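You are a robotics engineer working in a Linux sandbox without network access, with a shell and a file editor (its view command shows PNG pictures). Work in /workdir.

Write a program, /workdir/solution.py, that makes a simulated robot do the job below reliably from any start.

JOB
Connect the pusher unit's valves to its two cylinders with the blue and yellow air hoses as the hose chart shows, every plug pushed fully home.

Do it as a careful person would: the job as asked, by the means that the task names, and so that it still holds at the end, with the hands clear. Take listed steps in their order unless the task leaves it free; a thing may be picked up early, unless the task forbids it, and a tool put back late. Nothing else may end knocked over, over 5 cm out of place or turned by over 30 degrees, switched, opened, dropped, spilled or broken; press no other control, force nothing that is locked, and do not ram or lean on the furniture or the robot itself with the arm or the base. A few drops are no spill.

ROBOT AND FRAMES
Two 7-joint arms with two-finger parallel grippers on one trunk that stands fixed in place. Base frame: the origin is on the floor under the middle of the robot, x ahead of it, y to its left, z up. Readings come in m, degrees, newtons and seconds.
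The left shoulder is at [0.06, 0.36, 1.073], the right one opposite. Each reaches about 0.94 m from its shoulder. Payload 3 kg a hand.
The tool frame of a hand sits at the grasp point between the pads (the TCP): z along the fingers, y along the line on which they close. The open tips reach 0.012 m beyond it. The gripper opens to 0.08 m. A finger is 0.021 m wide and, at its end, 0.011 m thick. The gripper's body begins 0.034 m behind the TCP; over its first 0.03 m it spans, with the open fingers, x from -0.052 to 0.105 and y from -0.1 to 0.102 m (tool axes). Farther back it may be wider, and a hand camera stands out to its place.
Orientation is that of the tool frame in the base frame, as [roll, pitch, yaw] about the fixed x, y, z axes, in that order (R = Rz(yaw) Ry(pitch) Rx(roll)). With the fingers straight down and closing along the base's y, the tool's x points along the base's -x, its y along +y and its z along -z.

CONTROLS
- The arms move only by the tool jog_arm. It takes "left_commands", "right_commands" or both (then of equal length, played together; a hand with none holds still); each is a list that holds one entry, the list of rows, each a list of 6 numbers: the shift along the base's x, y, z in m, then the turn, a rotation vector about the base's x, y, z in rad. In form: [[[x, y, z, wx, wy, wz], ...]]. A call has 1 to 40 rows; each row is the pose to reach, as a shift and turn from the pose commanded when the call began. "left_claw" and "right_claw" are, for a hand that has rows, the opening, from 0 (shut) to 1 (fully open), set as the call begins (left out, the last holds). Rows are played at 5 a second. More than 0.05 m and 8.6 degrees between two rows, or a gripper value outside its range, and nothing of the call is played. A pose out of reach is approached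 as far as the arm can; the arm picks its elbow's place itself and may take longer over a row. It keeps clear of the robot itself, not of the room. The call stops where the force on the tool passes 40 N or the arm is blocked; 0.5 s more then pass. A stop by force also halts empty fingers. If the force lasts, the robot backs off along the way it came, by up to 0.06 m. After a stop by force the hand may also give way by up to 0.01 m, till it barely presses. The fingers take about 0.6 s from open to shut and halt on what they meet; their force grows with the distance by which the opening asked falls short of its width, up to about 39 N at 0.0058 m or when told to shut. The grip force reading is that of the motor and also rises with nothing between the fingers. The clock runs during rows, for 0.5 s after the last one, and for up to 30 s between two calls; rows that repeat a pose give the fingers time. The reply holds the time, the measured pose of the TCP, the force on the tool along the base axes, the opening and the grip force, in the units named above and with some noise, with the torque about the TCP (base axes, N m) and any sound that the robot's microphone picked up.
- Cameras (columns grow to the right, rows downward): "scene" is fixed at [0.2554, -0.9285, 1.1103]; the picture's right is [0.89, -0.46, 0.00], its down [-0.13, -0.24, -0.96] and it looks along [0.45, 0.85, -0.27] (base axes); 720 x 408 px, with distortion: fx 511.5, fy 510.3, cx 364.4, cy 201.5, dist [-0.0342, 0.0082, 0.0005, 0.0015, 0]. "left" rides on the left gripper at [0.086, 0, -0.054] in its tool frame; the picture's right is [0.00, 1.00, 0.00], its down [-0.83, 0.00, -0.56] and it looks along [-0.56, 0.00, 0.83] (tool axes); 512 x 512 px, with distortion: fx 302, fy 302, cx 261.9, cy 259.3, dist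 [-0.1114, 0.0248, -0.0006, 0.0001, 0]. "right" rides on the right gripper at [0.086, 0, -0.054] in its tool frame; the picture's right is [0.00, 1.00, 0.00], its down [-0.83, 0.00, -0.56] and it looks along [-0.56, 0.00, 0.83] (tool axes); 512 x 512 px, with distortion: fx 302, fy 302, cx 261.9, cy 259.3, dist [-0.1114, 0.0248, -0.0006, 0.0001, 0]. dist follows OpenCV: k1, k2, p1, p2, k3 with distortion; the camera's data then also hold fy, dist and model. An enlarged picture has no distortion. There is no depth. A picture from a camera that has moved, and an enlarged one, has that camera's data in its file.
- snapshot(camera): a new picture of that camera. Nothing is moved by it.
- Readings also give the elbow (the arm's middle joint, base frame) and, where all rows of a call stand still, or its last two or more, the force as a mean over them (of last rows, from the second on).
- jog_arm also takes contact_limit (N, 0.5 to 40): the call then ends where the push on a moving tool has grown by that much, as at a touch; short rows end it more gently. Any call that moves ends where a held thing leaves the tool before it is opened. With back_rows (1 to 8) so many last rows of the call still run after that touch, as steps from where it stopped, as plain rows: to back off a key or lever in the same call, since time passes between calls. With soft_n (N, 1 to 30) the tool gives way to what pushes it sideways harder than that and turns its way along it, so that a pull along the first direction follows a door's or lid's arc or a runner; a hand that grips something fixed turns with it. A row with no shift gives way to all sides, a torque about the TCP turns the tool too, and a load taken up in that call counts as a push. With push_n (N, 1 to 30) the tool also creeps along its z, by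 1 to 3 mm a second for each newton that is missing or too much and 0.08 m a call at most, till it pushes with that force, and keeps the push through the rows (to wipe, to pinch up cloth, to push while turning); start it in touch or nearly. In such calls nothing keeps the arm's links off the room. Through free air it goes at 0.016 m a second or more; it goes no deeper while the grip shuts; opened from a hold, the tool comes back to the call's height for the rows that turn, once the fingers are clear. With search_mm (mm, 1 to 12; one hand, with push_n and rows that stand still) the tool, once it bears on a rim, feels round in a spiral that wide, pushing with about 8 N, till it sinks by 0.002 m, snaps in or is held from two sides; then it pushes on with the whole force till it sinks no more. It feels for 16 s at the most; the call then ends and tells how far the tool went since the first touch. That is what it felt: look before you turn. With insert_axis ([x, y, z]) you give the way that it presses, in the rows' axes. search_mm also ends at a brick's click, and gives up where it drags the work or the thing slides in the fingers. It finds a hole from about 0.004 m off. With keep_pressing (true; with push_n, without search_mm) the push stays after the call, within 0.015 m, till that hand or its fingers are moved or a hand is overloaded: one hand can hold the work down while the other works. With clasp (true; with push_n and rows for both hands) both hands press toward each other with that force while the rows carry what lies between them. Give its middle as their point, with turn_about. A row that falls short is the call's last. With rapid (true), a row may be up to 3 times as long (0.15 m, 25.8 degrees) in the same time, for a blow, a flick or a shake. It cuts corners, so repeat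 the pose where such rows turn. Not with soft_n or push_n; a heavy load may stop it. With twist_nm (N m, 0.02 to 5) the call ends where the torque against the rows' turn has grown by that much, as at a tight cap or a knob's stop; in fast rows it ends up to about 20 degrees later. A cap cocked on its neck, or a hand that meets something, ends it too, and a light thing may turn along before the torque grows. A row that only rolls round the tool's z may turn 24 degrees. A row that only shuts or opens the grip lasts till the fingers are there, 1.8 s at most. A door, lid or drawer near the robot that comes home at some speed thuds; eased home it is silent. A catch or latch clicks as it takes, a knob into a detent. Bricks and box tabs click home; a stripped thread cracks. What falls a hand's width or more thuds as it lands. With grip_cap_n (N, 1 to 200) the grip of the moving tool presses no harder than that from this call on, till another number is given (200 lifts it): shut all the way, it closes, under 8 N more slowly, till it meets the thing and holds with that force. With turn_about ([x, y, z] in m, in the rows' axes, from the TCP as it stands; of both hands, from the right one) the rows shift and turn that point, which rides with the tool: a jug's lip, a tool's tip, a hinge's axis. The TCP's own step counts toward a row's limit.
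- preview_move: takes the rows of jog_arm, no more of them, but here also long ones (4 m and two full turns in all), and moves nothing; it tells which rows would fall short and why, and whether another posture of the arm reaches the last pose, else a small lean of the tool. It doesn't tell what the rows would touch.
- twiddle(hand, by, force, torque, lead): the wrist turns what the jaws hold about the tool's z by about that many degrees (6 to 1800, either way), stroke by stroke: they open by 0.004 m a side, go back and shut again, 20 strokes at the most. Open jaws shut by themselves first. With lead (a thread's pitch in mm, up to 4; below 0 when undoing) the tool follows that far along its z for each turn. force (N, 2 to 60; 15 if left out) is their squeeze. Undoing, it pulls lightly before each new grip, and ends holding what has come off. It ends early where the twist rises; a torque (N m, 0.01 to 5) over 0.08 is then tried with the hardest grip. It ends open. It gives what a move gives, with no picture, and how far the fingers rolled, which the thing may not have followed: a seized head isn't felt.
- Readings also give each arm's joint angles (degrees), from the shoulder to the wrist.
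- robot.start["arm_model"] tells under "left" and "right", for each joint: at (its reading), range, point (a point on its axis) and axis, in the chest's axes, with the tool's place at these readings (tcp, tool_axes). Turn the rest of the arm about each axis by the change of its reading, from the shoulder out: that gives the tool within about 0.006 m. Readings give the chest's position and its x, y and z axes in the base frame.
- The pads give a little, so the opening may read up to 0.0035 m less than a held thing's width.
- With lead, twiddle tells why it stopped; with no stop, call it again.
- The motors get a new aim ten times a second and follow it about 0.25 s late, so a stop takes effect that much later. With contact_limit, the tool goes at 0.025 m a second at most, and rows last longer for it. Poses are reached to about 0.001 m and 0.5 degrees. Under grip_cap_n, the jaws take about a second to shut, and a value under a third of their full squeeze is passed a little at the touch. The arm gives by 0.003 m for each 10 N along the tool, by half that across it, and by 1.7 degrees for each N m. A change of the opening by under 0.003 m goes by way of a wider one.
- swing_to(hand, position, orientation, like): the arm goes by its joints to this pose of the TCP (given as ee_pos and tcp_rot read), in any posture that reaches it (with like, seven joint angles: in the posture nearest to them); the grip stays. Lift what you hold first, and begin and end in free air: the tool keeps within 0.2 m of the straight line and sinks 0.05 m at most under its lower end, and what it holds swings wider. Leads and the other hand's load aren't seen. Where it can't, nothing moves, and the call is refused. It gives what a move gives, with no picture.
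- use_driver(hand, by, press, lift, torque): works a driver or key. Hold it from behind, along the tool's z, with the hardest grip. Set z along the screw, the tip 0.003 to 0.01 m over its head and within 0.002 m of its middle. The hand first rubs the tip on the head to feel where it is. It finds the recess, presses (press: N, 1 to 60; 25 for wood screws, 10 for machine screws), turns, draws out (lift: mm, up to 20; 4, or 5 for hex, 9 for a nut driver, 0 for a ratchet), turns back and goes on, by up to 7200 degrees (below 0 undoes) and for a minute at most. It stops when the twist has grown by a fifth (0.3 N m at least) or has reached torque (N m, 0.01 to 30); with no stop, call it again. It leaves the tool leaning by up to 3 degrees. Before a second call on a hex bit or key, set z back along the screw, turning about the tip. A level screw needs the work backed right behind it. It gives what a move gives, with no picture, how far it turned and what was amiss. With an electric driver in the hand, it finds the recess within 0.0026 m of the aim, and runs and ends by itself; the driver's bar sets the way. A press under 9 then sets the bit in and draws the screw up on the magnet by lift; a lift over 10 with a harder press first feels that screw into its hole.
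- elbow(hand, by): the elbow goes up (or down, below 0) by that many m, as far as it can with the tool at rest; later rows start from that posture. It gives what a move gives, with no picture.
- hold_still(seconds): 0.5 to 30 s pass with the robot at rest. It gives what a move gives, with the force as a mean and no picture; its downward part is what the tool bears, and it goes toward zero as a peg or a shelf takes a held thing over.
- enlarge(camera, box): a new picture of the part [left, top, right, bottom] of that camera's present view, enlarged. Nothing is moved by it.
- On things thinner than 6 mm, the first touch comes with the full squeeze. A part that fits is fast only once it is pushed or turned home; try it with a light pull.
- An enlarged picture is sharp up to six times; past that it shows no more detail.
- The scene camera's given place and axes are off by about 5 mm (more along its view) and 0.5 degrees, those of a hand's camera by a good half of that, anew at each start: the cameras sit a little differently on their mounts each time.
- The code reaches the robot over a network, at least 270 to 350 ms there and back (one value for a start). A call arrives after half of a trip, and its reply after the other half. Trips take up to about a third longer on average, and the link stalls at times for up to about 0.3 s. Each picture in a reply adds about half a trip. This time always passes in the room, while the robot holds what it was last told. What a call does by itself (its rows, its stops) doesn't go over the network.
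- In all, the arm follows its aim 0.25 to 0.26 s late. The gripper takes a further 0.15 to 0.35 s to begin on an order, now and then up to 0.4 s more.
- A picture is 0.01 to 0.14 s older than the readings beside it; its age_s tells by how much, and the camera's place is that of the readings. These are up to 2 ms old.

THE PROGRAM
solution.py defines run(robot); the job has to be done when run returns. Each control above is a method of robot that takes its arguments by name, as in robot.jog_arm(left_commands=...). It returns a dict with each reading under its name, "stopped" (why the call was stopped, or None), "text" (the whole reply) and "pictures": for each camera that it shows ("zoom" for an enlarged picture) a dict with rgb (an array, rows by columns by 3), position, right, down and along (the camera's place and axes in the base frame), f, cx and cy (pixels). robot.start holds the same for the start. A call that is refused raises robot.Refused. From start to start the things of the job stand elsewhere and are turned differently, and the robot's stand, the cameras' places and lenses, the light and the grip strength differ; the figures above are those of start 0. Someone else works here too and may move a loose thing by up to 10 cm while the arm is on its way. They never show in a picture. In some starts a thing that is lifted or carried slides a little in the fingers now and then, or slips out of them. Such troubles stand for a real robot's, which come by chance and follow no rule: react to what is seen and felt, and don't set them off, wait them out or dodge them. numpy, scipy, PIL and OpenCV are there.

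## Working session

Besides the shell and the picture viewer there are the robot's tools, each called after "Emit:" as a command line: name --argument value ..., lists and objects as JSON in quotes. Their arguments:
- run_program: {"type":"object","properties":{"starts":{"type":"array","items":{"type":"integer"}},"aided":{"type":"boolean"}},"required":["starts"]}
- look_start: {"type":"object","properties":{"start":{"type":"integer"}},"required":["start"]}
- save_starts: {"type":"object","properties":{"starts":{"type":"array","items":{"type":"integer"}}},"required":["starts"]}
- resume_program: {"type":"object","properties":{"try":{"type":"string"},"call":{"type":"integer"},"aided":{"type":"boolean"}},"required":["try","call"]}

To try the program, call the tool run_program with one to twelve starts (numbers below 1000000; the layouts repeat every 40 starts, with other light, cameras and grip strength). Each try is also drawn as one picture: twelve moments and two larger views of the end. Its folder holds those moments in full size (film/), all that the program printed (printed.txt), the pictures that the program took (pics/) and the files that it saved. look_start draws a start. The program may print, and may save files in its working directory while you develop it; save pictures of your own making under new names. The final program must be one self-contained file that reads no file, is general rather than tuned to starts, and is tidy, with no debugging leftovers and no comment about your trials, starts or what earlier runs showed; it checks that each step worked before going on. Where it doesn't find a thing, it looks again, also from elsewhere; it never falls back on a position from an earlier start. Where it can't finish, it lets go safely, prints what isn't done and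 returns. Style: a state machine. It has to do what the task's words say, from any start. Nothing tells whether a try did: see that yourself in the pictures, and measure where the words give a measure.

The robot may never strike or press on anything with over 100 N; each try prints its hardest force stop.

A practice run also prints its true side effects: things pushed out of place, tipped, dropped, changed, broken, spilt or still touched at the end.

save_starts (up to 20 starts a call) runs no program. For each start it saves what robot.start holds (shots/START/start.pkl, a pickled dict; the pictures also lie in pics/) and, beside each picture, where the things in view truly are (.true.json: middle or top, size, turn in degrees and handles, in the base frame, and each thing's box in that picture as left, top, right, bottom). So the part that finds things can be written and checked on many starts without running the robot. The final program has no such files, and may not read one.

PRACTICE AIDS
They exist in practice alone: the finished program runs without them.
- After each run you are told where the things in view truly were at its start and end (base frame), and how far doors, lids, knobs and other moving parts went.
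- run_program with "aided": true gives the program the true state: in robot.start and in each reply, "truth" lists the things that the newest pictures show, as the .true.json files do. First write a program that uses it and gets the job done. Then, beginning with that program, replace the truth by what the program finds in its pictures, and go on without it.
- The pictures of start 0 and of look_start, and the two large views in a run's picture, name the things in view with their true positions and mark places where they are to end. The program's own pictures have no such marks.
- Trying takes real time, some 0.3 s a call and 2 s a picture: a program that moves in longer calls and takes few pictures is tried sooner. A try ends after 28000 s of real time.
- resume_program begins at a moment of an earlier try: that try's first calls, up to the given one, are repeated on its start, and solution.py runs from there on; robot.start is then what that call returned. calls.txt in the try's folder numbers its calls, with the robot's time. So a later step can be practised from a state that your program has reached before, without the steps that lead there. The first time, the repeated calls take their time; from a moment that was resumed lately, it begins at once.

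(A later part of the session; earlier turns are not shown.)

```bash
cd /workdir && cat src/b2_hoses.py src/b3_bench.py
```

```text
# ---------------------------------------------------------------- finding plugs

@dataclass
class Plug:
    """front is the middle of the barrel's front face; heading and pitch (degrees) point to the stem's tip."""
    colour: int
    front: np.ndarray
    heading: float
    pitch: float = 0.0
    quality: float = 0.0
    port: str = None

    @property
    def frame(self):
        return Frame(self.front, turn("z", self.heading) @ turn("y", -self.pitch))

    def along(self, distance):
        return self.front + np.multiply.outer(distance, direction(self.heading, self.pitch))

    def moved(self, motion):
        axis = motion.R @ direction(self.heading, self.pitch)
        return Plug(self.colour, motion.outer(self.front), np.degrees(np.arctan2(axis[1], axis[0])),
                    np.degrees(np.arcsin(np.clip(axis[2], -1, 1))), self.quality)


def barrel_outline(view, plug, count=56):
    """Points on the barrel's outline in this view, in the plug's frame, and the outward normals in the picture."""
    angles = np.linspace(0, 2 * np.pi, 32, endpoint=False)
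    rims = np.concatenate([np.c_[np.full(32, -back), radius * np.cos(angles), radius * np.sin(angles)]
                           for back, radius in ((0, BARREL_R), (SHOULDER, BARREL_R), (BARREL, NECK_R))])
    pixels = view.project(plug.frame.outer(rims))
    hull = cv2.convexHull(pixels.astype(np.float32), returnPoints=False).ravel()
    hull = np.r_[hull, hull[0]]
    run = np.r_[0, np.cumsum(np.linalg.norm(np.diff(pixels[hull], axis=0), axis=1))]
    stations = (np.arange(count) + 0.5) / count * run[-1]
    points = np.stack([np.interp(stations, run, rims[hull, k]) for k in range(3)], -1)
    edge = view.project(plug.frame.outer(points))
    tangent = np.roll(edge, -1, 0) - np.roll(edge, 1, 0)
    normals = tangent[:, ::-1] * [1, -1] / (np.linalg.norm(tangent, axis=1, keepdims=True) + 1e-9)
    return points, normals * np.sign(((edge - edge.mean(0)) * normals).sum())


def outline_contrast(views, plug, places, axes, band):
    """For each trial pose near the plug's: how much more colour lies just inside its outline than just outside."""
    total, weight = np.zeros(len(places)), 1e-6
    for view in views:
        points, normals = barrel_outline(view, plug)
        seen = sample(view.clear, view.project(plug.frame.outer(points))) > 0.99
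        if seen.mean() < 0.5:
            continue
        pixels = view.project(places[:, None] + np.einsum("bij,nj->bni", axes, points[seen]))
        reach = max(band / view.pixel_size(plug.front), 2.0)
        for share in (0.3, 0.65, 1.0):
            offset = share * reach * normals[seen]
            mask = view.masks[plug.colour]
            total += (sample(mask, pixels - offset) - sample(mask, pixels + offset)).sum(1)
            weight += seen.sum()
    return total / weight


def fit_plug(views, plug, spread, band=0.003, rounds=7, trials=160):
    """Moves the plug till its outline fits the views. spread: how far to search along, across and up (m),
    and in heading and pitch (degrees)."""
    rng = np.random.default_rng(0)
    pivot = SHOULDER / 2
    root = np.diag(np.array(spread, float))
    for k in range(rounds):
        noise = rng.standard_normal((trials // 2, 5)) @ root
        steps = np.r_[noise, -noise]
        angles = np.c_[-plug.pitch - steps[:, 4], plug.heading + steps[:, 3]]
        axes = Rotation.from_euler("yz", angles, degrees=True).as_matrix()
        middles = plug.along(-pivot) + steps[:, :3] @ turn("z", plug.heading).T
        contrast = outline_contrast(views, plug, middles + pivot * axes[:, :, 0], axes, band * 0.87 ** k)
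        elite = steps[np.argsort(-contrast)[:trials // 8]]
        step = elite.mean(0)
        root = np.r_[elite - step, 0.7 * step[None].repeat(len(elite), 0)] / np.sqrt(len(elite))
        root = np.linalg.qr(root, mode="r")
        middle = plug.along(-pivot) + turn("z", plug.heading) @ step[:3]
        heading, pitch = wrap(plug.heading + step[3]), plug.pitch + step[4]
        plug = Plug(plug.colour, middle + pivot * direction(heading, pitch), heading, pitch)
    plug.quality = outline_contrast(views, plug, plug.front[None], plug.frame.R[None], band)[0]
    return plug


def fit_held_plug(view, plug):
    """How a plug sits between the fingers, seen from behind: sideways, up and in pitch, by its outline's edges."""
    points, normals = barrel_outline(view, plug, 72)
    rgb = cv2.GaussianBlur(view.rgb.astype(np.float32), (0, 0), 1.0)
    inward = normals / view.pixel_size(plug.front)
    pivot = np.array([-SHOULDER / 2, 0, 0])
    best = np.zeros(3)
    for scale in (1.0, 0.3):
        steps = best + scale * box_corners(np.linspace(-0.0024, 0.0024, 13), np.linspace(-0.005, 0.005, 31),
                                           np.linspace(-15, 15, 21))
        axes = Rotation.from_euler("y", -steps[:, 2:], degrees=True).as_matrix()
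        moved = np.einsum("bij,nj->bni", axes, points - pivot) + pivot + np.c_[0 * steps[:, 0], steps[:, :2]][:, None]
        pixels = view.project(plug.frame.outer(moved))
        inner, outer = (sample(rgb, pixels + side * 0.0004 * scale ** 0.5 * inward) for side in (-1, 1))
        edge = np.linalg.norm(inner - outer, axis=-1) / (np.linalg.norm(inner + outer, axis=-1) / 2 + 30)
        coloured = sample(view.masks[plug.colour], pixels - 0.0012 * inward)
        score = (np.tanh(edge / 0.35) * (0.3 + 0.7 * coloured)).mean(1)
        k = np.argmax(score - 8 * np.abs(steps[:, 1]) - 0.003 * np.abs(steps[:, 2]))
        best = steps[k]
    middle = plug.frame.outer(pivot + [0, *best[:2]])
    pitch = plug.pitch + best[2]
    return Plug(plug.colour, middle - pivot[0] * direction(plug.heading, pitch), plug.heading, pitch, score[k])


class Volume:
    """For each cell of the space over the table and each colour: how badly a hose there would fit the views."""
    ORIGIN = np.array([-0.32, -0.48, TABLE + TUBE_R])
    CELL = np.array([0.0015, 0.0015, 0.003])
    SHAPE = (232, 640, 30)
    UNSEEN = 0.9

    def __init__(self, views):
        nx, ny, nz = self.SHAPE
        coarse = np.stack(np.meshgrid(np.arange(nx // 4) * 4 + 1.5, np.arange(ny // 4) * 4 + 1.5, [0.0],
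                                      indexing="ij"), -1)[:, :, 0]
        total = np.zeros((nz, nx, ny, 3), np.float32)
        for view in views:
            own = [cv2.GaussianBlur(mask, (0, 0), 1.0) for mask in view.masks]
            costs = [-np.log(0.1 + 0.9 * np.maximum(own[c], 0.35 * own[1 - c])) for c in (BLUE, YELLOW)]
            layers = (np.dstack(costs + [np.ones_like(view.clear)]) * view.clear[..., None]).astype(np.float32)
            for z in range(nz):
                pixels = view.project(self.ORIGIN + (coarse + [0, 0, z]) * self.CELL).astype(np.float32)
                total[z] += cv2.remap(layers, cv2.resize(pixels, (ny, nx)), None, cv2.INTER_LINEAR)
        self.cost = [(total[..., c] + 0.15 * self.UNSEEN) / (total[..., 2] + 0.15) for c in (BLUE, YELLOW)]

    def at(self, colour, points):
        cells = np.round((points - self.ORIGIN) / self.CELL).astype(int)
        kept = np.clip(cells, 0, np.array(self.SHAPE) - 1)
        return np.where((cells == kept).all(-1), self.cost[colour][kept[..., 2], kept[..., 0], kept[..., 1]], 2.3)


def plug_template(heading):
    """Weights around a barrel's front, seen from above: colour on the barrel and its tube, none beside and ahead."""
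    ticks = np.arange(-30, 31) * Volume.CELL[0]
    x, y = np.meshgrid(ticks, ticks, indexing="ij")
    c, s, _ = direction(heading)
    along, across = x * c + y * s, np.abs(y * c - x * s)
    parts = [(0.45, -0.022, -0.002, 0.003, 0.006), (0.35, -0.028, -0.001, 0, 0.003), (0.2, -0.042, -0.032, 0, 0.002),
             (-0.35, -0.024, 0, 0.0095, 0.0125), (-0.35, 0.004, 0.011, 0, 0.006), (-0.2, -0.041, -0.034, 0.0055, 0.009)]
    template = np.zeros(x.shape, np.float32)
    for weight, back, ahead, inner, outer in parts:
        part = (along > back) & (along < ahead) & (across >= inner) & (across < outer)
        template += weight * part / part.sum()
    return template


def find_plugs(views, volume, bench, colour, latched):
    """Everything that looks like a plug of this colour, in a port or not, the best first."""
    headings, levels = np.arange(0, 360, 12), (1, 3, 6, 9)
    templates = [plug_template(heading) for heading in headings]
    match = np.array([[cv2.filter2D(np.exp(-volume.cost[colour][z]), -1, template) for template in templates]
                      for z in levels]).reshape(-1, *Volume.SHAPE[:2])
    best, which = match.max(0), match.argmax(0)
    peaks = np.argwhere((best >= cv2.dilate(best, np.ones((7, 7)))) & (best > 0.42))
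    at_ports = [Plug(colour, port_place(name), 0.0, quality=1.0, port=name) for name in PORTS
                if PORTS[name][1] == colour]
    at_ports = [plug for plug in at_ports if volume.at(colour, plug.along(np.array([-0.012, -0.024]))).max() < 0.8]
    plugs = [plug for plug in at_ports if plug.port in latched]
    guesses = [plug for plug in at_ports if plug.port not in latched]
    places = Volume.ORIGIN[:2] + Volume.CELL[:2] * peaks
    peaks = peaks[(bench.table_margin(places) > -0.008) | (np.abs(places[:, 1]) < 0.3)]
    for i, j in sorted(peaks.tolist(), key=lambda cell: -best[cell[0], cell[1]])[:16]:
        level, k = divmod(which[i, j], len(headings))
        guess = Plug(colour, Volume.ORIGIN + Volume.CELL * [i, j, levels[level] + 0.5], wrap(headings[k]))
        if guess.front[0] < 0.012 and all(np.linalg.norm(guess.along(-0.012) - plug.along(-0.012)) > 0.018
                                          for plug in plugs):
            guesses.append(guess)
    fits = [fit_plug(views, guess, (0.002, 0.0012, 0.002, 5, 4), rounds=6, trials=128) for guess in guesses]
    for plug in sorted(fits, key=lambda fit: -fit.quality):
        new = all(np.linalg.norm(plug.along(-0.012) - other.along(-0.012)) > 0.009
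                  or abs(wrap(plug.heading - other.heading)) > 60 for other in plugs)
        if new and plug.quality > 0.2:
            plugs.append(plug)
    for plug in plugs:
        for name in PORTS:
            offset = np.abs(plug.front - port_place(name))
            if offset[0] < STEM and offset[1:].max() < 0.004 and abs(plug.heading) < 20:
                plug.port = name
    return plugs


# ---------------------------------------------------------------- following hoses

# A hose is described by evenly spaced nodes. The first four and the last four lie on the plugs.
NODES, LINK = 35, 0.0122
PLUG_NODES = np.array([0.0064, -0.0058, -0.018, -BARREL])       # their places ahead of the barrel's front
GRIP_NODES = (2, NODES - 3)


@dataclass
class Hose:
    """path runs along the tube from the first plug; the second plug is None if it was not found."""
    plugs: tuple
    path: np.ndarray
    cost: float
    doubtful: bool = False      # another pairing of the plugs fits the views nearly as well
    burdens: tuple = ()         # for each crossing: the node, the other hose and the chance that it lies on top

    @property
    def colour(self):
        return self.plugs[0].colour

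    @property
    def ports(self):
        return tuple(plug and plug.port for plug in self.plugs)

    def reversed(self):
        return Hose(self.plugs[::-1], self.path[::-1], self.cost, self.doubtful)

    def contradicts(self, other):
        """Whether the other hose joins just one of this one's plugs to a different plug."""
        if not all(self.plugs + other.plugs):
            return False
        return sum(np.linalg.norm(p.along(-0.012) - q.along(-0.012)) < 0.009
                   for p in self.plugs for q in other.plugs) == 1

    def nodes(self):
        """Where the far part was not seen, it is taken to run straight on."""
        first, second = self.plugs
        onward = self.path[-1] - self.path[-2]
        line = np.r_[first.along(PLUG_NODES[3:]), self.path[1:-1],
                     second.along(PLUG_NODES[3:]) if second else [self.path[-1] + 80 * onward]]
        run = np.r_[0, np.cumsum(np.linalg.norm(np.diff(line, axis=0), axis=1))]
        stations = np.linspace(0, run[-1], NODES - 6) if second else LINK * np.arange(NODES - 3)
        tube = np.stack([np.interp(stations, run, line[:, k]) for k in range(3)], -1)
        return np.concatenate([first.along(PLUG_NODES[:3]), tube] + ([second.along(PLUG_NODES[2::-1])] if second else []))


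TRACE_STEP = 0.006


def best_per_cell(cells, cost, keep):
    """Indices of the cheapest states in each cell, so many at the most."""
    key = np.round(cells).astype(np.int64) @ (1009 ** np.arange(cells.shape[1]))
    order = np.lexsort((cost, key))
    first = np.r_[True, np.diff(key[order]) != 0]
    rank = np.arange(len(order)) - np.maximum.accumulate(np.where(first, np.arange(len(order)), 0))
    return order[rank < keep]


def follow_tube(volume, plug, others):
    """Beam search along the tube: the best way to each of the other plugs at a hose's length, and the best
    way with no plug at its end."""
    bends = np.array([(a, b) for a in (-28, -17, -10, -6, -2.5, 0, 2.5, 6, 10, 17, 28) for b in (-6, 0, 6)], float)
    bend_cost = 0.25 * (bends[:, 0] / 12) ** 2 + 0.06 * (bends[:, 1] / 6) ** 2
    shifts = np.array([[0, y, z] for y in (-0.0015, 0, 0.0015) for z in (-0.002, 0, 0.002)])
    paths = plug.frame.outer(shifts + [-BARREL, 0, 0])[:, None]
    angles = np.tile([plug.heading + 180.0, -0.5 * plug.pitch], (len(paths), 1))
    cost = np.zeros(len(paths))
    full = round(TUBE / TRACE_STEP)
    hoses, loose = {}, None
    for n in range(1, full + 4):
        parent = np.repeat(np.arange(len(paths)), len(bends))
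        angles = (angles[:, None] + bends).reshape(-1, 2)
        points = paths[parent, -1] + TRACE_STEP * direction(angles[:, 0], angles[:, 1])
        lying = points[:, 2] < Volume.ORIGIN[2]
        points[lying, 2], angles[lying, 1] = Volume.ORIGIN[2], 0.0
        cost = ((cost[:, None] + bend_cost).ravel() + volume.at(plug.colour, points)
                + 2.0 * (points[:, 2] - Volume.ORIGIN[2]))
        kept = np.flatnonzero(cost < cost.min() + 9)
        kept = kept[best_per_cell(np.c_[points / [0.002, 0.002, 0.004], angles / [5, 12]][kept], cost[kept], 1)]
        kept = kept[best_per_cell(points[kept, :2] / 0.012, cost[kept], 60)]
        kept = kept[np.argsort(cost[kept])[:500]]
        paths, angles, cost = np.concatenate([paths[parent[kept]], points[kept, None]], 1), angles[kept], cost[kept]
        given_up = cost[0] + 0.55 * (full - n) + 14
        if n <= full and (loose is None or given_up < loose.cost):
            loose = Hose((plug, None), paths[0], given_up)
        if cost[0] > 40:
            break
        if n < full - 3:
            continue
        for k, other in enumerate(others):
            gap = np.linalg.norm(paths[:, -1] - other.along(-BARREL), axis=1)
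            total = (cost * full / n + (gap / 0.004) ** 2 + (wrap(angles[:, 0] - other.heading) / 25) ** 2
                     + ((n - full) * TRACE_STEP / 0.007) ** 2)
            if k not in hoses or total.min() < hoses[k].cost:
                hoses[k] = Hose((plug, other), paths[total.argmin()], total.min())
    return [hose for hose in hoses.values() if hose.cost < 45] + [loose]


def crossings(views, hose, other):
    """Where the hose crosses the other one, and the chance that it lies underneath."""
    lines = [np.stack([np.interp(np.arange(0, NODES - 1, 0.125), np.arange(NODES), axis) for axis in each.nodes().T], -1)
             for each in (hose, other)]
    gaps, nearest = cKDTree(lines[1][:, :2]).query(lines[0][:, :2])
    for i in np.flatnonzero((gaps < 0.003) & (gaps <= minimum_filter1d(gaps, 41))):
        pieces = [line[max(at - 8, 0):at + 9] for line, at in zip(lines, (i, nearest[i]))]
        evidence = (lines[1][nearest[i], 2] - lines[0][i, 2]) / 0.004
        if hose.colour != other.colour:
            covered = [np.mean([(sample(view.masks[1 - each.colour] - view.masks[each.colour], view.project(piece))).max()
                                for view in views]) for each, piece in zip((hose, other), pieces)]
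            evidence += 3 * (covered[0] - covered[1])
        yield i / 8, other, 0.5 + 0.5 * np.tanh(evidence)


def find_hoses(views, bench, latched):
    """The two hoses of each colour that explain the views best; fewer if they are not to be seen."""
    volume = Volume(views)
    found = []
    for colour in (BLUE, YELLOW):
        plugs = find_plugs(views, volume, bench, colour, latched)[:14]
        anchors = [plug for plug in plugs if plug.port in latched]
        options = [hose for plug in plugs for hose in follow_tube(volume, plug, [p for p in plugs if p is not plug])]
        for hose in options:
            hose.cost += sum(25 * max(0.6 - (plug.quality if plug else 0.3), 0) for plug in hose.plugs)
        options = [hose for hose in options if hose.cost < 44 or any(hose.plugs[0] is plug for plug in anchors)]
        choices = [(hose.cost + 55, [hose]) for hose in options]
        for a, b in combinations(options, 2):
            if all(np.linalg.norm(p.along(-0.012) - q.along(-0.012)) > 0.009
                   for p in a.plugs for q in b.plugs if p and q):
                shared = (cKDTree(a.path).query(b.path)[0] < 0.0035).sum()
                choices.append((a.cost + b.cost + 0.4 * shared, [a, b]))
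        choices = [(cost - 100 * sum(port in latched for hose in hoses for port in hose.ports), hoses)
                   for cost, hoses in choices]
        best_cost, best = min(choices, key=lambda choice: choice[0], default=(0, []))
        for hose in best:
            hose.doubtful = any(hose.contradicts(other) for cost, hoses in choices if cost < best_cost + 7
                                for other in hoses)
        found += [hose.reversed() if hose.ports[1] and not hose.ports[0] else hose for hose in best]
    for hose in found:
        hose.burdens = [crossing for other in found if other is not hose for crossing in crossings(views, hose, other)]
    return found


def still_there(view, hose, node):
    """Whether the view shows the hose's colour along the piece around this node."""
    piece = hose.nodes()[max(node - 4, 1):min(node + 5, NODES - 1)]
    pixels = view.project(piece)
    seen = sample(view.clear, pixels) > 0.5
    slack = 2 * int(0.003 / view.pixel_size(piece.mean(0))) + 1
    colour = sample(cv2.dilate(view.masks[hose.colour], np.ones((slack, slack))), pixels[seen])
    return not seen.any() or np.mean(colour > 0.5) > 0.6


# ---------------------------------------------------------------- the bench and the hand

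# The unit as boxes: x range, y range and top.
UNIT_PARTS = [((0.002, 0.14), (-0.292, 0.292), -0.027), ((0.0, 0.11), (-0.262, 0.262), 0.012),
              ((0.005, 0.11), (-0.268, 0.268), 0.026), ((0.017, 0.11), (-0.268, 0.268), 0.04),
              ((0.016, 0.09), (-0.072, 0.072), 0.050), ((0.13, 0.4), (-0.3, 0.3), 0.3)]
STRANGE_TOP = 0.05              # the height assumed for anything else that stands on the table

# Points on the underside of the hand's body, camera and fingers, in the tool frame.
HAND = np.r_[box_corners((-0.05, -0.035, -0.015, 0.01, 0.035), np.linspace(-0.103, 0.103, 9), [-0.034]),
             box_corners((0.07, 0.105), (-0.016, 0.016), [-0.048]),
             box_corners((-0.008, 0.0105), (-0.022, 0, 0.022), [0.01, -0.008]),
             box_corners((-0.0105, 0.0105), (-0.036, 0.036), [-0.025])]
TILT = 20.0                     # the hand's tilt at a port: its body then passes over the valve caps
RAKE_TILT = 27.0                # its tilt for reaching behind a hose that lies close to the unit
GRIP_BACK = 0.018               # how far behind its front a barrel is held
GAP = 0.022                     # the opening with which the fingers go round a plug or a tube
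STANDOFF = 0.055                # how far before its port a carried plug is lined up


def touch_height(tilt):
    """The height of the TCP at which the fingertips touch the table."""
    return TABLE + 0.012 * np.cos(np.radians(tilt)) + 0.0105 * np.abs(np.sin(np.radians(tilt)))


def at_height(poses, z):
    poses = np.array(poses, float)
    poses[..., 2] = z
    return poses


def signed_distance(inside):
    """Distance in cells from the marked region, below zero within it."""
    inside = inside.astype(np.uint8)
    return np.clip(cv2.distanceTransform(1 - inside, cv2.DIST_L2, 5) - cv2.distanceTransform(inside, cv2.DIST_L2, 5),
                   -200, 200)


class Bench:
    """Where the table is free, what stands in the hand's way and how far the arm reaches."""
    ORIGIN = np.array([-0.45, -0.66, TABLE])
    CELL = 0.003
    SHAPE = (220, 440, 36)

    def __init__(self, views, shoulder, filled_ports):
        self.shoulder = shoulder
        cells = np.stack(np.meshgrid(*map(np.arange, self.SHAPE[:2]), [0], indexing="ij"), -1)[:, :, 0]
        points = self.ORIGIN + self.CELL * cells
        x, y = points[..., 0], points[..., 1]
        before_unit = np.abs(y) < 0.3
        green = np.max([sample(view.greenness(), view.project(points)) for view in views], 0)
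        green = (green > 0.58 * np.median(green[before_unit & (x > -0.2) & (x < 0)])).astype(np.uint8)
        green = cv2.morphologyEx(green, cv2.MORPH_OPEN, np.ones((3, 3)))
        green = cv2.morphologyEx(green, cv2.MORPH_CLOSE, np.ones((11, 11))) > 0
        self.edge = edge = np.median(x[green.argmax(0), 0][before_unit[0]])
        table = np.where(before_unit, (x >= edge) & (x < 0), green & (x >= edge))
        height = np.where(table | before_unit | (x < edge + 0.02), TABLE - 1, STRANGE_TOP)
        plugs = [((-BARREL, 0), PORTS[name][0] + np.array([-BARREL_R, BARREL_R]), BARREL_R) for name in filled_ports]
        for (x0, x1), (y0, y1), top in UNIT_PARTS + plugs:
            inside = (x >= x0 - 0.0005) & (x <= x1) & (y >= y0 - 0.0015) & (y <= y1 + 0.0015)
            height[inside] = np.maximum(height[inside], top)
        levels = TABLE + self.CELL * np.arange(self.SHAPE[2])
        self.free = self.CELL * np.dstack([signed_distance(height > z - 0.003) for z in levels])
        self.table = self.CELL * signed_distance(~table | (np.abs(y) > 0.43))

    def cells(self, points):
        cells = np.round((points - self.ORIGIN[:points.shape[-1]]) / self.CELL).astype(int)
        return tuple(np.moveaxis(np.clip(cells, 0, np.array(self.SHAPE[:points.shape[-1]]) - 1), -1, 0))

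    def table_margin(self, points):
        return self.table[self.cells(points[..., :2])]

    def hand_margin(self, poses):
        """For hand poses (x, y, z, yaw, tilt): the room to the nearest fixed thing or to the end of the reach."""
        axes = hand_axes(poses[..., 3], poses[..., 4])
        room = self.free[self.cells(poses[..., None, :3] + HAND @ np.swapaxes(axes, -1, -2))].min(-1) - 0.004
        fingers = axes[..., 2]
        arm = poses[..., :3] - 0.207 * fingers - self.shoulder
        axial = (arm * fingers).sum(-1)
        radial = np.linalg.norm(arm - axial[..., None] * fingers, axis=-1)
        reach = 0.705 - np.hypot(axial, radial - 0.088)
        bearing = np.degrees(np.arctan2(poses[..., 1] - self.shoulder[1], poses[..., 0] - self.shoulder[0]))
        twist = np.minimum(poses[..., 3] - bearing + 130, 170 - np.abs(poses[..., 3]))
        return np.minimum.reduce([room, reach, twist / 1500])
```

```bash
cd /workdir && cat src/b4_plan.py
```

```text
# ---------------------------------------------------------------- choosing the next step

SLACK_LENGTH = 0.15             # the length over which the table's friction outweighs the tube's stiffness
PLUG_FRICTION = 3.5             # a plug drags so many times harder than a like length of tube
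HALF_NODES = np.arange(2 * NODES - 1) / 2
THICKNESS = np.interp(np.minimum(HALF_NODES, HALF_NODES[::-1]), [0, 0.5, 2.5, 3.5], [0.006, 0.007, 0.007, TUBE_R])
HARMLESS = 0.6                  # the harm that a connection may do without tidying being considered
WORTHWHILE = 0.4                # the least gain for which a hose is tidied


def link_angles(nodes):
    steps = np.diff(nodes, axis=-2)
    return np.unwrap(np.arctan2(steps[..., 1], steps[..., 0]), axis=-1)


def drag(nodes, held, track, anchored, aloft):
    """Where a springy hose on a rough table goes when one of its nodes is led along a track.

    held and track have one entry for each trial: the node's index, and its places and turns (x, y, degrees;
    NaN for a free turn). anchored: the first plug is in a port. aloft: so many nodes are lifted on either side.
    """
    index, links = np.arange(NODES), np.arange(NODES - 1)
    lever = LINK * ((links < index[:, None]).astype(float) - (links < held[:, None, None]))
    bends = np.diff(np.eye(NODES - 1), axis=0)
    springs = bends.T @ (np.where((links[:-1] < 2) | (links[:-1] > NODES - 5), 30, 1)[:, None] * bends) / LINK
    friction = np.where((index < 4) | (index > NODES - 5), PLUG_FRICTION, 1.0) * LINK / SLACK_LENGTH ** 3
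    friction = friction * np.where((np.abs(index - held[:, None]) < aloft) | (anchored & (index < 11)), 0.05, 1.0)
    fixed = anchored & (index < 4)
    friction[:, fixed] = 1e5
    gripped = (links == held[:, None]) | (links == held[:, None] - 1)
    first_angles = link_angles(nodes)
    angles = np.tile(first_angles, (len(held), 1))
    before = nodes
    for point in np.swapaxes(track, 0, 1):
        place, swing = point[:, None, :2], np.radians(point[:, 2:])
        clamp = 1e4 * gripped * np.isfinite(swing)
        slide = 0.02
        now = place + lever @ np.stack([np.cos(angles), np.sin(angles)], -1)
        for _ in range(4):
            weighted = np.swapaxes(lever * (friction / (slide + 0.001))[..., None], 1, 2)
            pull = weighted @ (now - before)
            slope = (pull[..., 1] * np.cos(angles) - pull[..., 0] * np.sin(angles) + angles @ springs
                     + clamp * (angles - first_angles - np.nan_to_num(swing)))
            curve = (weighted @ lever) * np.cos(angles[:, None] - angles[..., None]) + springs
            curve[:, links, links] += clamp + 3.0
            angles = angles - np.clip(np.linalg.solve(curve, slope[..., None])[..., 0], -0.6, 0.6)
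            now = place + lever @ np.stack([np.cos(angles), np.sin(angles)], -1)
            slide = np.linalg.norm(now - before, axis=-1)
        before = np.where(fixed[:, None], nodes, now)
    return now


def free_track(starts, ends):
    """Straight tracks on which the led node may turn freely."""
    places = np.linspace(starts, ends, 6, axis=1)[:, 1:]
    return np.concatenate([places, np.nan * places[..., :1]], -1)


def table_poses(places, yaw, tilt):
    """Hand poses with the fingertips on the table."""
    return np.stack(np.broadcast_arrays(places[..., 0], places[..., 1], touch_height(tilt), yaw, tilt), -1)


def beside(poses, points):
    """How far points lie ahead of the hand and to its left."""
    offsets = points - poses[..., None, :2]
    ahead = direction(poses[..., None, 3])
    return (offsets * ahead[..., :2]).sum(-1), offsets[..., 1] * ahead[..., 0] - offsets[..., 0] * ahead[..., 1]


def finger_margin(poses, layouts, opening, hose=None, node=None):
    """The room between the fingers' footprint and the hoses, but for the piece around the node that they take."""
    points = np.repeat(layouts, 2, axis=-2)
    points = (points[..., 1:, :] + points[..., :-1, :]) / 2
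    ahead, left = beside(poses[:, None], points)
    over = np.stack([np.abs(ahead) - 0.013, np.abs(left) - opening / 2 - 0.0115])
    room = np.hypot(*np.maximum(over, 0)) + np.minimum(over.max(0), 0) - THICKNESS - 0.001
    if hose is not None:
        room[:, hose] += np.abs(HALF_NODES - np.reshape(node, (-1, 1))) < 4
    return room.min((1, 2))


def touching(line, other):
    """From 0 to 1: whether two lines of nodes cross or lie against each other."""
    a, b = ((nodes[..., 0] + 1j * nodes[..., 1]).astype(np.complex64) for nodes in (line, other))
    return np.clip((0.015 - np.abs(a[..., :, None] - b[..., None, :]).min((-1, -2))) / 0.006, 0, 1)


def pushed(before, after):
    """How far the ends of a hose were pushed ahead, which is less sure than pulling."""
    outward = (before[[0, -1]] - before[[3, -4]]) / (3 * LINK)
    return np.maximum(((after - before)[..., [0, -1], :] * outward).sum(-1), 0)


def plug_grip(nodes, node):
    """The hand's pose for gripping the plug at this node so that it can be pushed into a port."""
    along = nodes[..., node - 1, :] - nodes[..., node + 1, :]
    along = along if node == GRIP_NODES[0] else -along
    return table_poses(nodes[..., node, :], np.degrees(np.arctan2(along[..., 1], along[..., 0])), TILT)


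def twisted(nodes, seated):
    """Whether the tail of a hose that sits in this port curls away from the partner, so that it would end crossed."""
    angles = link_angles(nodes)
    return (angles[..., -1] - angles[..., 0]) * (PORTS[PARTNER[seated]][0] - PORTS[seated][0]) > 0


def side_of(port):
    """1 for the left half of the unit, -1 for the right."""
    return np.sign(PORTS[port][0])


@dataclass
class Step:
    """The fingers go down at grip, to a node of the hose. They then bring its plug to the port (connect),
    carry the node to the goal (shift) or sweep, shut, along the table to the goal (rake)."""
    kind: str
    hose: Hose
    node: int
    grip: np.ndarray
    goal: np.ndarray = None
    port: str = None
    worth: float = 0.0


class Planner:
    """Weighs each possible step by the layout that it would leave.

    A good layout has one hose of each colour before either half of the unit, apart from the others and from the
    table's edge, with room for the fingers at its plugs. Nothing then has to be drawn out from under a loop.
    """

    def __init__(self, bench, hoses, latched, setbacks, rng):
        self.bench, self.hoses, self.latched, self.setbacks, self.rng = bench, hoses, latched, setbacks, rng
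        nodes = np.array([hose.nodes() for hose in hoses])
        self.layout, self.heights = nodes[..., :2], nodes[..., 2]
        self.lying = self.heights < TABLE + 0.016
        self.ports = [hose.ports for hose in hoses]
        self.troubles_now = self.troubles(self.layout[None], self.ports)[0]
        self.stuck = [hose.doubtful or not all(hose.plugs) for hose in hoses]

    def grip_margin(self, poses, layouts, hose, node):
        return np.minimum.reduce([self.bench.hand_margin(poses), self.bench.table_margin(poses) - 0.006,
                                  finger_margin(poses, layouts, GAP, hose, node)])

    def hose_trouble(self, layouts, k, seated):
        """About how many steps of tidying an unfinished hose needs, if it is to serve the left half or the right.
        It first has to come away from the unit and over to its half; only then does room at its plugs count."""
        nodes, free_nodes = layouts[:, k], GRIP_NODES[bool(seated):]
        grips = [plug_grip(nodes, node) for node in free_nodes]
        reach = np.array([np.minimum(self.bench.hand_margin(grip), self.bench.table_margin(grip) - 0.006)
                          for grip in grips])
        room = np.array([finger_margin(grip, layouts, GAP, k, node) for grip, node in zip(grips, free_nodes)])
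        blocked = 0.25 - 0.25 * np.tanh((reach - 0.003) / 0.009) + np.clip(-8 * reach, 0, 1)
        crowded = 0.4 - 0.4 * np.tanh((room - 0.002) / 0.008)
        brink = np.maximum(self.bench.edge + 0.042 - nodes[..., 0].min(1), 0) / 0.03
        astray = 6 * np.maximum(0.005 - self.bench.table_margin(nodes[:, 4 * bool(seated):]), 0).sum(1)
        rest = nodes[:, 20 * bool(seated):]
        near = 22 * (np.maximum(rest[..., 0] + 0.11, 0) * (np.abs(rest[..., 1]) < 0.27)).mean(1)
        common = astray + brink * np.minimum(brink, 2) * (0.4 if seated else 1.0)
        troubles = []
        for side in (1, -1):
            inner = np.argmin(side * nodes[:, free_nodes, 1], axis=1)
            weights = np.where(np.arange(len(free_nodes))[:, None] == inner, 1.0, 0.3)
            work = near + (weights * blocked).sum(0) + 7 * np.maximum((-side * nodes[..., 1]).max(1) - 0.06, 0)
            ready = np.exp(-work)
            trouble = common + work + ready * (weights * crowded).sum(0) + 0.8 * (1 - ready)
            if seated:
                trouble += 1.5 * twisted(nodes, seated) + 50 * (side != side_of(seated))
            troubles.append(trouble)
        return troubles

    def troubles(self, layouts, ports):
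        """The trouble with each hose, when those of a colour are shared between the halves in the better way."""
        troubles = np.zeros(layouts.shape[:2])
        for colour in (BLUE, YELLOW):
            pair = [k for k, hose in enumerate(self.hoses) if hose.colour == colour]
            sides = np.array([np.outer([side != side_of(ports[k][0]) for side in (1, -1)], np.full(len(layouts), 50.0))
                              if all(ports[k]) else self.hose_trouble(layouts, k, ports[k][0]) for k in pair])
            if pair:
                ways = [sides[range(len(pair)), order[:len(pair)]] for order in ((0, 1), (1, 0))]
                troubles[:, pair] = np.where(ways[0].sum(0) < ways[1].sum(0), *ways).T
        for pair in combinations(range(len(ports)), 2):
            unfinished = [k for k in pair if not all(ports[k])]
            if unfinished:
                troubles[:, unfinished] += 0.1 * touching(layouts[:, pair[0]], layouts[:, pair[1]])[:, None]
        return troubles

    def failures(self, kind, poses):
        """How often a step of this kind has gone wrong at these places."""
        return sum((np.linalg.norm(poses[..., :2] - step.grip[:2], axis=-1) < 0.015) * 1.0
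                   for step in self.setbacks if step.kind == kind) + np.zeros(poses.shape[:-1])

    def connections(self):
        filled = self.latched
        for k, hose in enumerate(self.hoses):
            seated = hose.ports[0]
            if seated:
                ports = [] if hose.doubtful or PARTNER[seated] in filled else [PARTNER[seated]]
            else:
                ports = [port for pair in CHART for port in pair
                         if PORTS[port][1] == hose.colour and not filled & set(pair)]
            for end, node in enumerate(GRIP_NODES):
                if not hose.plugs[end] or hose.ports[end] or not ports:
                    continue
                grip = plug_grip(self.layout[k], node)
                if not self.lying[k, node] or self.failures("connect", grip) > 1:
                    self.stuck[k] = True
                elif self.grip_margin(grip[None], self.layout[None], k, node)[0] > 0:
                    yield from (self.connection(k, node, grip, port) for port in ports)

    def connection(self, k, node, grip, port):
        hose, line = self.hoses[k], self.layout[k]
        seated, y = hose.ports[0], PORTS[port][0]
        track = np.linspace([*grip[:2], 0], [-STANDOFF - GRIP_BACK, y, -grip[3]], 9)[1:]
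        track = np.r_[track, [[-GRIP_BACK, y, -grip[3]]]]
        nodes = drag(line, np.array([node]), track[None], bool(seated), 14)[0]
        layout, ports = self.layout.copy(), list(self.ports)
        layout[k] = nodes if seated or node == GRIP_NODES[0] else nodes[::-1]
        ports[k] = (seated, port) if seated else (port, None)
        scooped = sum(chance * (0.4 if all(other.ports) else 1.5) * (1 if seated or abs(at - node) < 22 else 0.3)
                      for at, other, chance in hose.burdens)
        troubles = self.troubles(layout[None], ports)[0]
        covered = touching(layout, layout[k]) * [not all(ends) for ends in ports]
        hindered = np.maximum(troubles - self.troubles_now, 0) + 0.05 * troubles + covered * troubles
        hindered[k] = 0.7 * troubles[k]
        awkward = 1.5 * twisted(line, seated) if seated else 0.8 * (port not in VALVES)
        harm = (scooped + hindered.sum() + awkward + 4 * pushed(line, nodes)[int(node == GRIP_NODES[0])]
                + 0.5 * self.failures("connect", grip) + 0.5 * np.linalg.norm(track[-1, :2] - grip[:2]))
        return Step("connect", hose, node, grip, port=port, worth=-harm)

    def weigh(self, kind, k, nodes, grips, goals, layouts, risk):
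        """These ways to tidy as steps, each with its gain; k and nodes tell where each one takes hold."""
        moved = np.linalg.norm(layouts - self.layout, axis=-1)
        anchors = np.array([bool(ends[0]) for ends in self.ports])
        kink = np.degrees(np.abs(np.diff(link_angles(layouts) - link_angles(self.layout), axis=-1))).max((1, 2))
        freed = np.clip(moved[:, self.stuck][..., GRIP_NODES].max((1, 2), initial=0) / 0.05, 0, 1)
        unsure = np.minimum(0.25 * moved, 0.02)
        overhang = np.minimum(self.bench.edge + 0.02 + unsure - layouts[..., 0], unsure).max(2) * np.where(anchors, 0.3, 1)
        risk = (risk + 0.5 * self.failures(kind, grips) + 0.03 * np.maximum(kink - 12, 0)
                + 0.5 * np.linalg.norm(goals[:, :2] - grips[:, :2], axis=1) + np.abs(goals[:, 3] - grips[:, 3]) / 400
                + 300 * moved[:, anchors, :4].max((1, 2), initial=0) + 60 * np.maximum(overhang, 0).sum(1))
        worth = (self.troubles_now - self.troubles(layouts, self.ports)).sum(1) + 0.8 * freed - risk
        return [Step(kind, self.hoses[k[i]], nodes[i], grips[i], goals[i], worth=worth[i]) for i in range(len(k))]

    def search(self, try_out, trials, spread):
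        """The steps that come of these trials, and of more trials scattered round the best of them."""
        trials, steps = try_out(trials, 450)
        if not steps:
            return []
        best = trials[np.argsort([-step.worth for step in steps])[:8]]
        trials = np.tile(best, (100, 1))
        return steps + try_out(trials + spread * self.rng.standard_normal(trials.shape), 200)[1]

    def holds(self, k):
        """The nodes of a hose that can be gripped, with the hand's poses there; its plugs come up more often."""
        hose, line = self.hoses[k], self.layout[k]
        last = NODES - 6 if all(hose.plugs) else min(len(hose.path) // 2, NODES - 6)
        holds = [(node, 0.0) for node in range(8 if hose.ports[0] else 6, last)]
        holds += [(node, tilt) for node, plug in zip(GRIP_NODES, hose.plugs) if plug and not plug.port
                  for tilt in (0.0, TILT)] * 5
        nodes, tilts = np.repeat(np.reshape(holds, (-1, 2)), 2, axis=0).T
        nodes = nodes.astype(int)
        along = line[nodes + 1] - line[nodes - 1]
        yaws = wrap(np.degrees(np.arctan2(along[:, 1], along[:, 0])) + 180 * (np.arange(len(nodes)) % 2))
        grips = table_poses(line[nodes], yaws, tilts)
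        grips[:, 2] = np.where(self.lying[k, nodes], grips[:, 2], self.heights[k, nodes] + 0.005)
        usable = self.grip_margin(grips, self.layout[None], k, nodes) > np.where(np.isin(nodes, GRIP_NODES), 0, 0.002)
        return nodes[usable], grips[usable]

    def shifts(self, k):
        """Ways to carry a plug or a piece of tube of hose k to another place. A trial is a hold and a move.
        The hand turns as the hose would by itself, since a hose that is turned by force swings far."""
        line, seated = self.layout[k], self.ports[k][0]
        hold_nodes, hold_grips = self.holds(k)

        def try_out(trials, count):
            nodes, grips = hold_nodes[trials[:, 0].astype(int)], hold_grips[trials[:, 0].astype(int)]
            places = grips[:, :2] + trials[:, 1:]
            good = ((self.bench.table_margin(places) > 0.03) & (places[:, 0] > self.bench.edge + 0.035)
                    & (np.linalg.norm(trials[:, 1:], axis=1) > 0.015))
            if seated:
                good &= np.linalg.norm(places - line[3], axis=1) < 0.9 * LINK * (nodes - 3)
            trials, nodes, grips, places = (values[good][:count] for values in (trials, nodes, grips, places))
            layouts = np.repeat(self.layout[None], len(nodes), 0)
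            layouts[:, k] = drag(line, nodes, free_track(grips[:, :2], places), bool(seated), 7)
            swings = (link_angles(layouts[:, k]) - link_angles(line))[np.arange(len(nodes)), nodes]
            goals = table_poses(places, grips[:, 3] + wrap(np.degrees(swings)), grips[:, 4])
            nearer = (np.linalg.norm(grips[:, None, :2] - line[[0, -1]], axis=-1)
                      - np.linalg.norm(places[:, None] - line[[0, -1]], axis=-1)) * [not seated, 1]
            lengths = np.c_[nodes, NODES - 1 - nodes] / NODES
            risk = (9 * (np.maximum(nearer, pushed(line, layouts[:, k])) * lengths ** 2).sum(1)
                    + 0.2 * ~np.isin(nodes, GRIP_NODES))
            way = np.linspace(grips[:, :2], places, 20, axis=1)
            above = {id(other): chance for _, other, chance in self.hoses[k].burdens}
            for j, other in enumerate(self.hoses):
                if j != k:
                    risk += (0.4 * bool(other.ports[0]) + above.get(id(other), 0)) * touching(way, self.layout[j])
            good = (self.bench.hand_margin(goals) > 0.002) & (finger_margin(goals, layouts, GAP, k, nodes) > 0.002)
            steps = self.weigh("shift", np.full(len(nodes), k), nodes, grips, goals, layouts, risk)
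            return trials[good], [step for step, usable in zip(steps, good) if usable]

        if not len(hold_nodes):
            return []
        moves = np.array([(0.04, 0.04), (0.07, 0.16)] * 1000) * self.rng.standard_normal((2000, 2))
        return self.search(try_out, np.c_[self.rng.integers(len(hold_nodes), size=len(moves)), moves], (0, 0.012, 0.025))

    def rakes(self):
        """Ways to sweep what lies before the shut fingers toward the robot. A trial is a hose, its node,
        how far beyond that the fingers come down, their yaw and the length of the sweep."""
        traced = np.array([NODES if all(hose.plugs) else len(hose.path) // 2 for hose in self.hoses])

        def try_out(trials, count):
            k, nodes = trials[:, 0].astype(int), np.clip(trials[:, 1], 4, NODES - 5).astype(int)
            beyond, yaws, lengths = trials[:, 2:].T
            ahead = direction(yaws)[:, :2]
            places = self.layout[k, nodes] + beyond[:, None] * ahead
            grips = table_poses(places, yaws, np.where(places[:, 0] > -0.06, RAKE_TILT, TILT))
            goals = table_poses(grips[:, :2] - lengths[:, None] * ahead, yaws, TILT)
            good = (self.lying[k, nodes] & (nodes < traced[k]) & (finger_margin(grips, self.layout[None], 0.0) > -0.005)
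                    & (goals[:, 0] > self.bench.edge + 0.06) & (beyond > 0) & (lengths > beyond + 0.01)
                    & (self.bench.hand_margin(np.linspace(grips, goals, 8)).min(0) > 0))
            trials, k, nodes, grips, goals, lengths = (values[good][:count]
                                                       for values in (trials, k, nodes, grips, goals, lengths))
            if not len(trials):
                return trials, []
            layouts = np.repeat(self.layout[None], len(k), 0)
            risk = 30 * np.maximum(0.002 - finger_margin(grips, self.layout[None], 0.0), 0)
            for j, line in enumerate(self.layout):
                ahead, left = beside(grips, line)
                depth = np.where((np.abs(left) < 0.0125) & (ahead < 0), ahead + lengths[:, None] + 0.009, -1)
                hit = np.flatnonzero(depth.max(1) > 0)
                if all(self.ports[j]):
                    risk[hit] += 1.5
                elif len(hit):
                    held = depth[hit].argmax(1)
                    ends = line[held] - depth[hit, held, None] * direction(grips[hit, 3])[:, :2]
                    layouts[hit, j] = drag(line, held, free_track(line[held], ends), bool(self.ports[j][0]), 0)
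                    risk[hit] += np.where((held > 3) & (held < NODES - 4) & self.lying[j, held], 0.1, 1.5)
            return trials, self.weigh("rake", k, nodes, grips, goals, layouts, risk)

        hoses = self.rng.choice([k for k, ends in enumerate(self.ports) if not all(ends)], 4000)
        sweeps = self.rng.uniform((4, 0.011, -35, 0.05), (NODES - 4, 0.026, 35, 0.18), (len(hoses), 4))
        sweeps[::2, 2] *= 0.1
        return self.search(try_out, np.c_[hoses, sweeps], (0, 2, 0.002, 5, 0.015))

    def choose(self, tidied):
        """Connects where that does no harm, else tidies; the longer it has tidied, the more a step has to gain."""
        connect = max(self.connections(), key=lambda step: step.worth, default=None)
        if connect and -connect.worth < HARMLESS:
            return connect
        tidying = [step for k, ends in enumerate(self.ports) if not all(ends) for step in self.shifts(k)]
        tidy = max(tidying + self.rakes(), key=lambda step: step.worth, default=None)
        if not (connect and tidy):
            return connect or tidy
        return tidy if tidy.worth > WORTHWHILE + 0.003 * tidied ** 2 + 0.15 * connect.worth else connect
```

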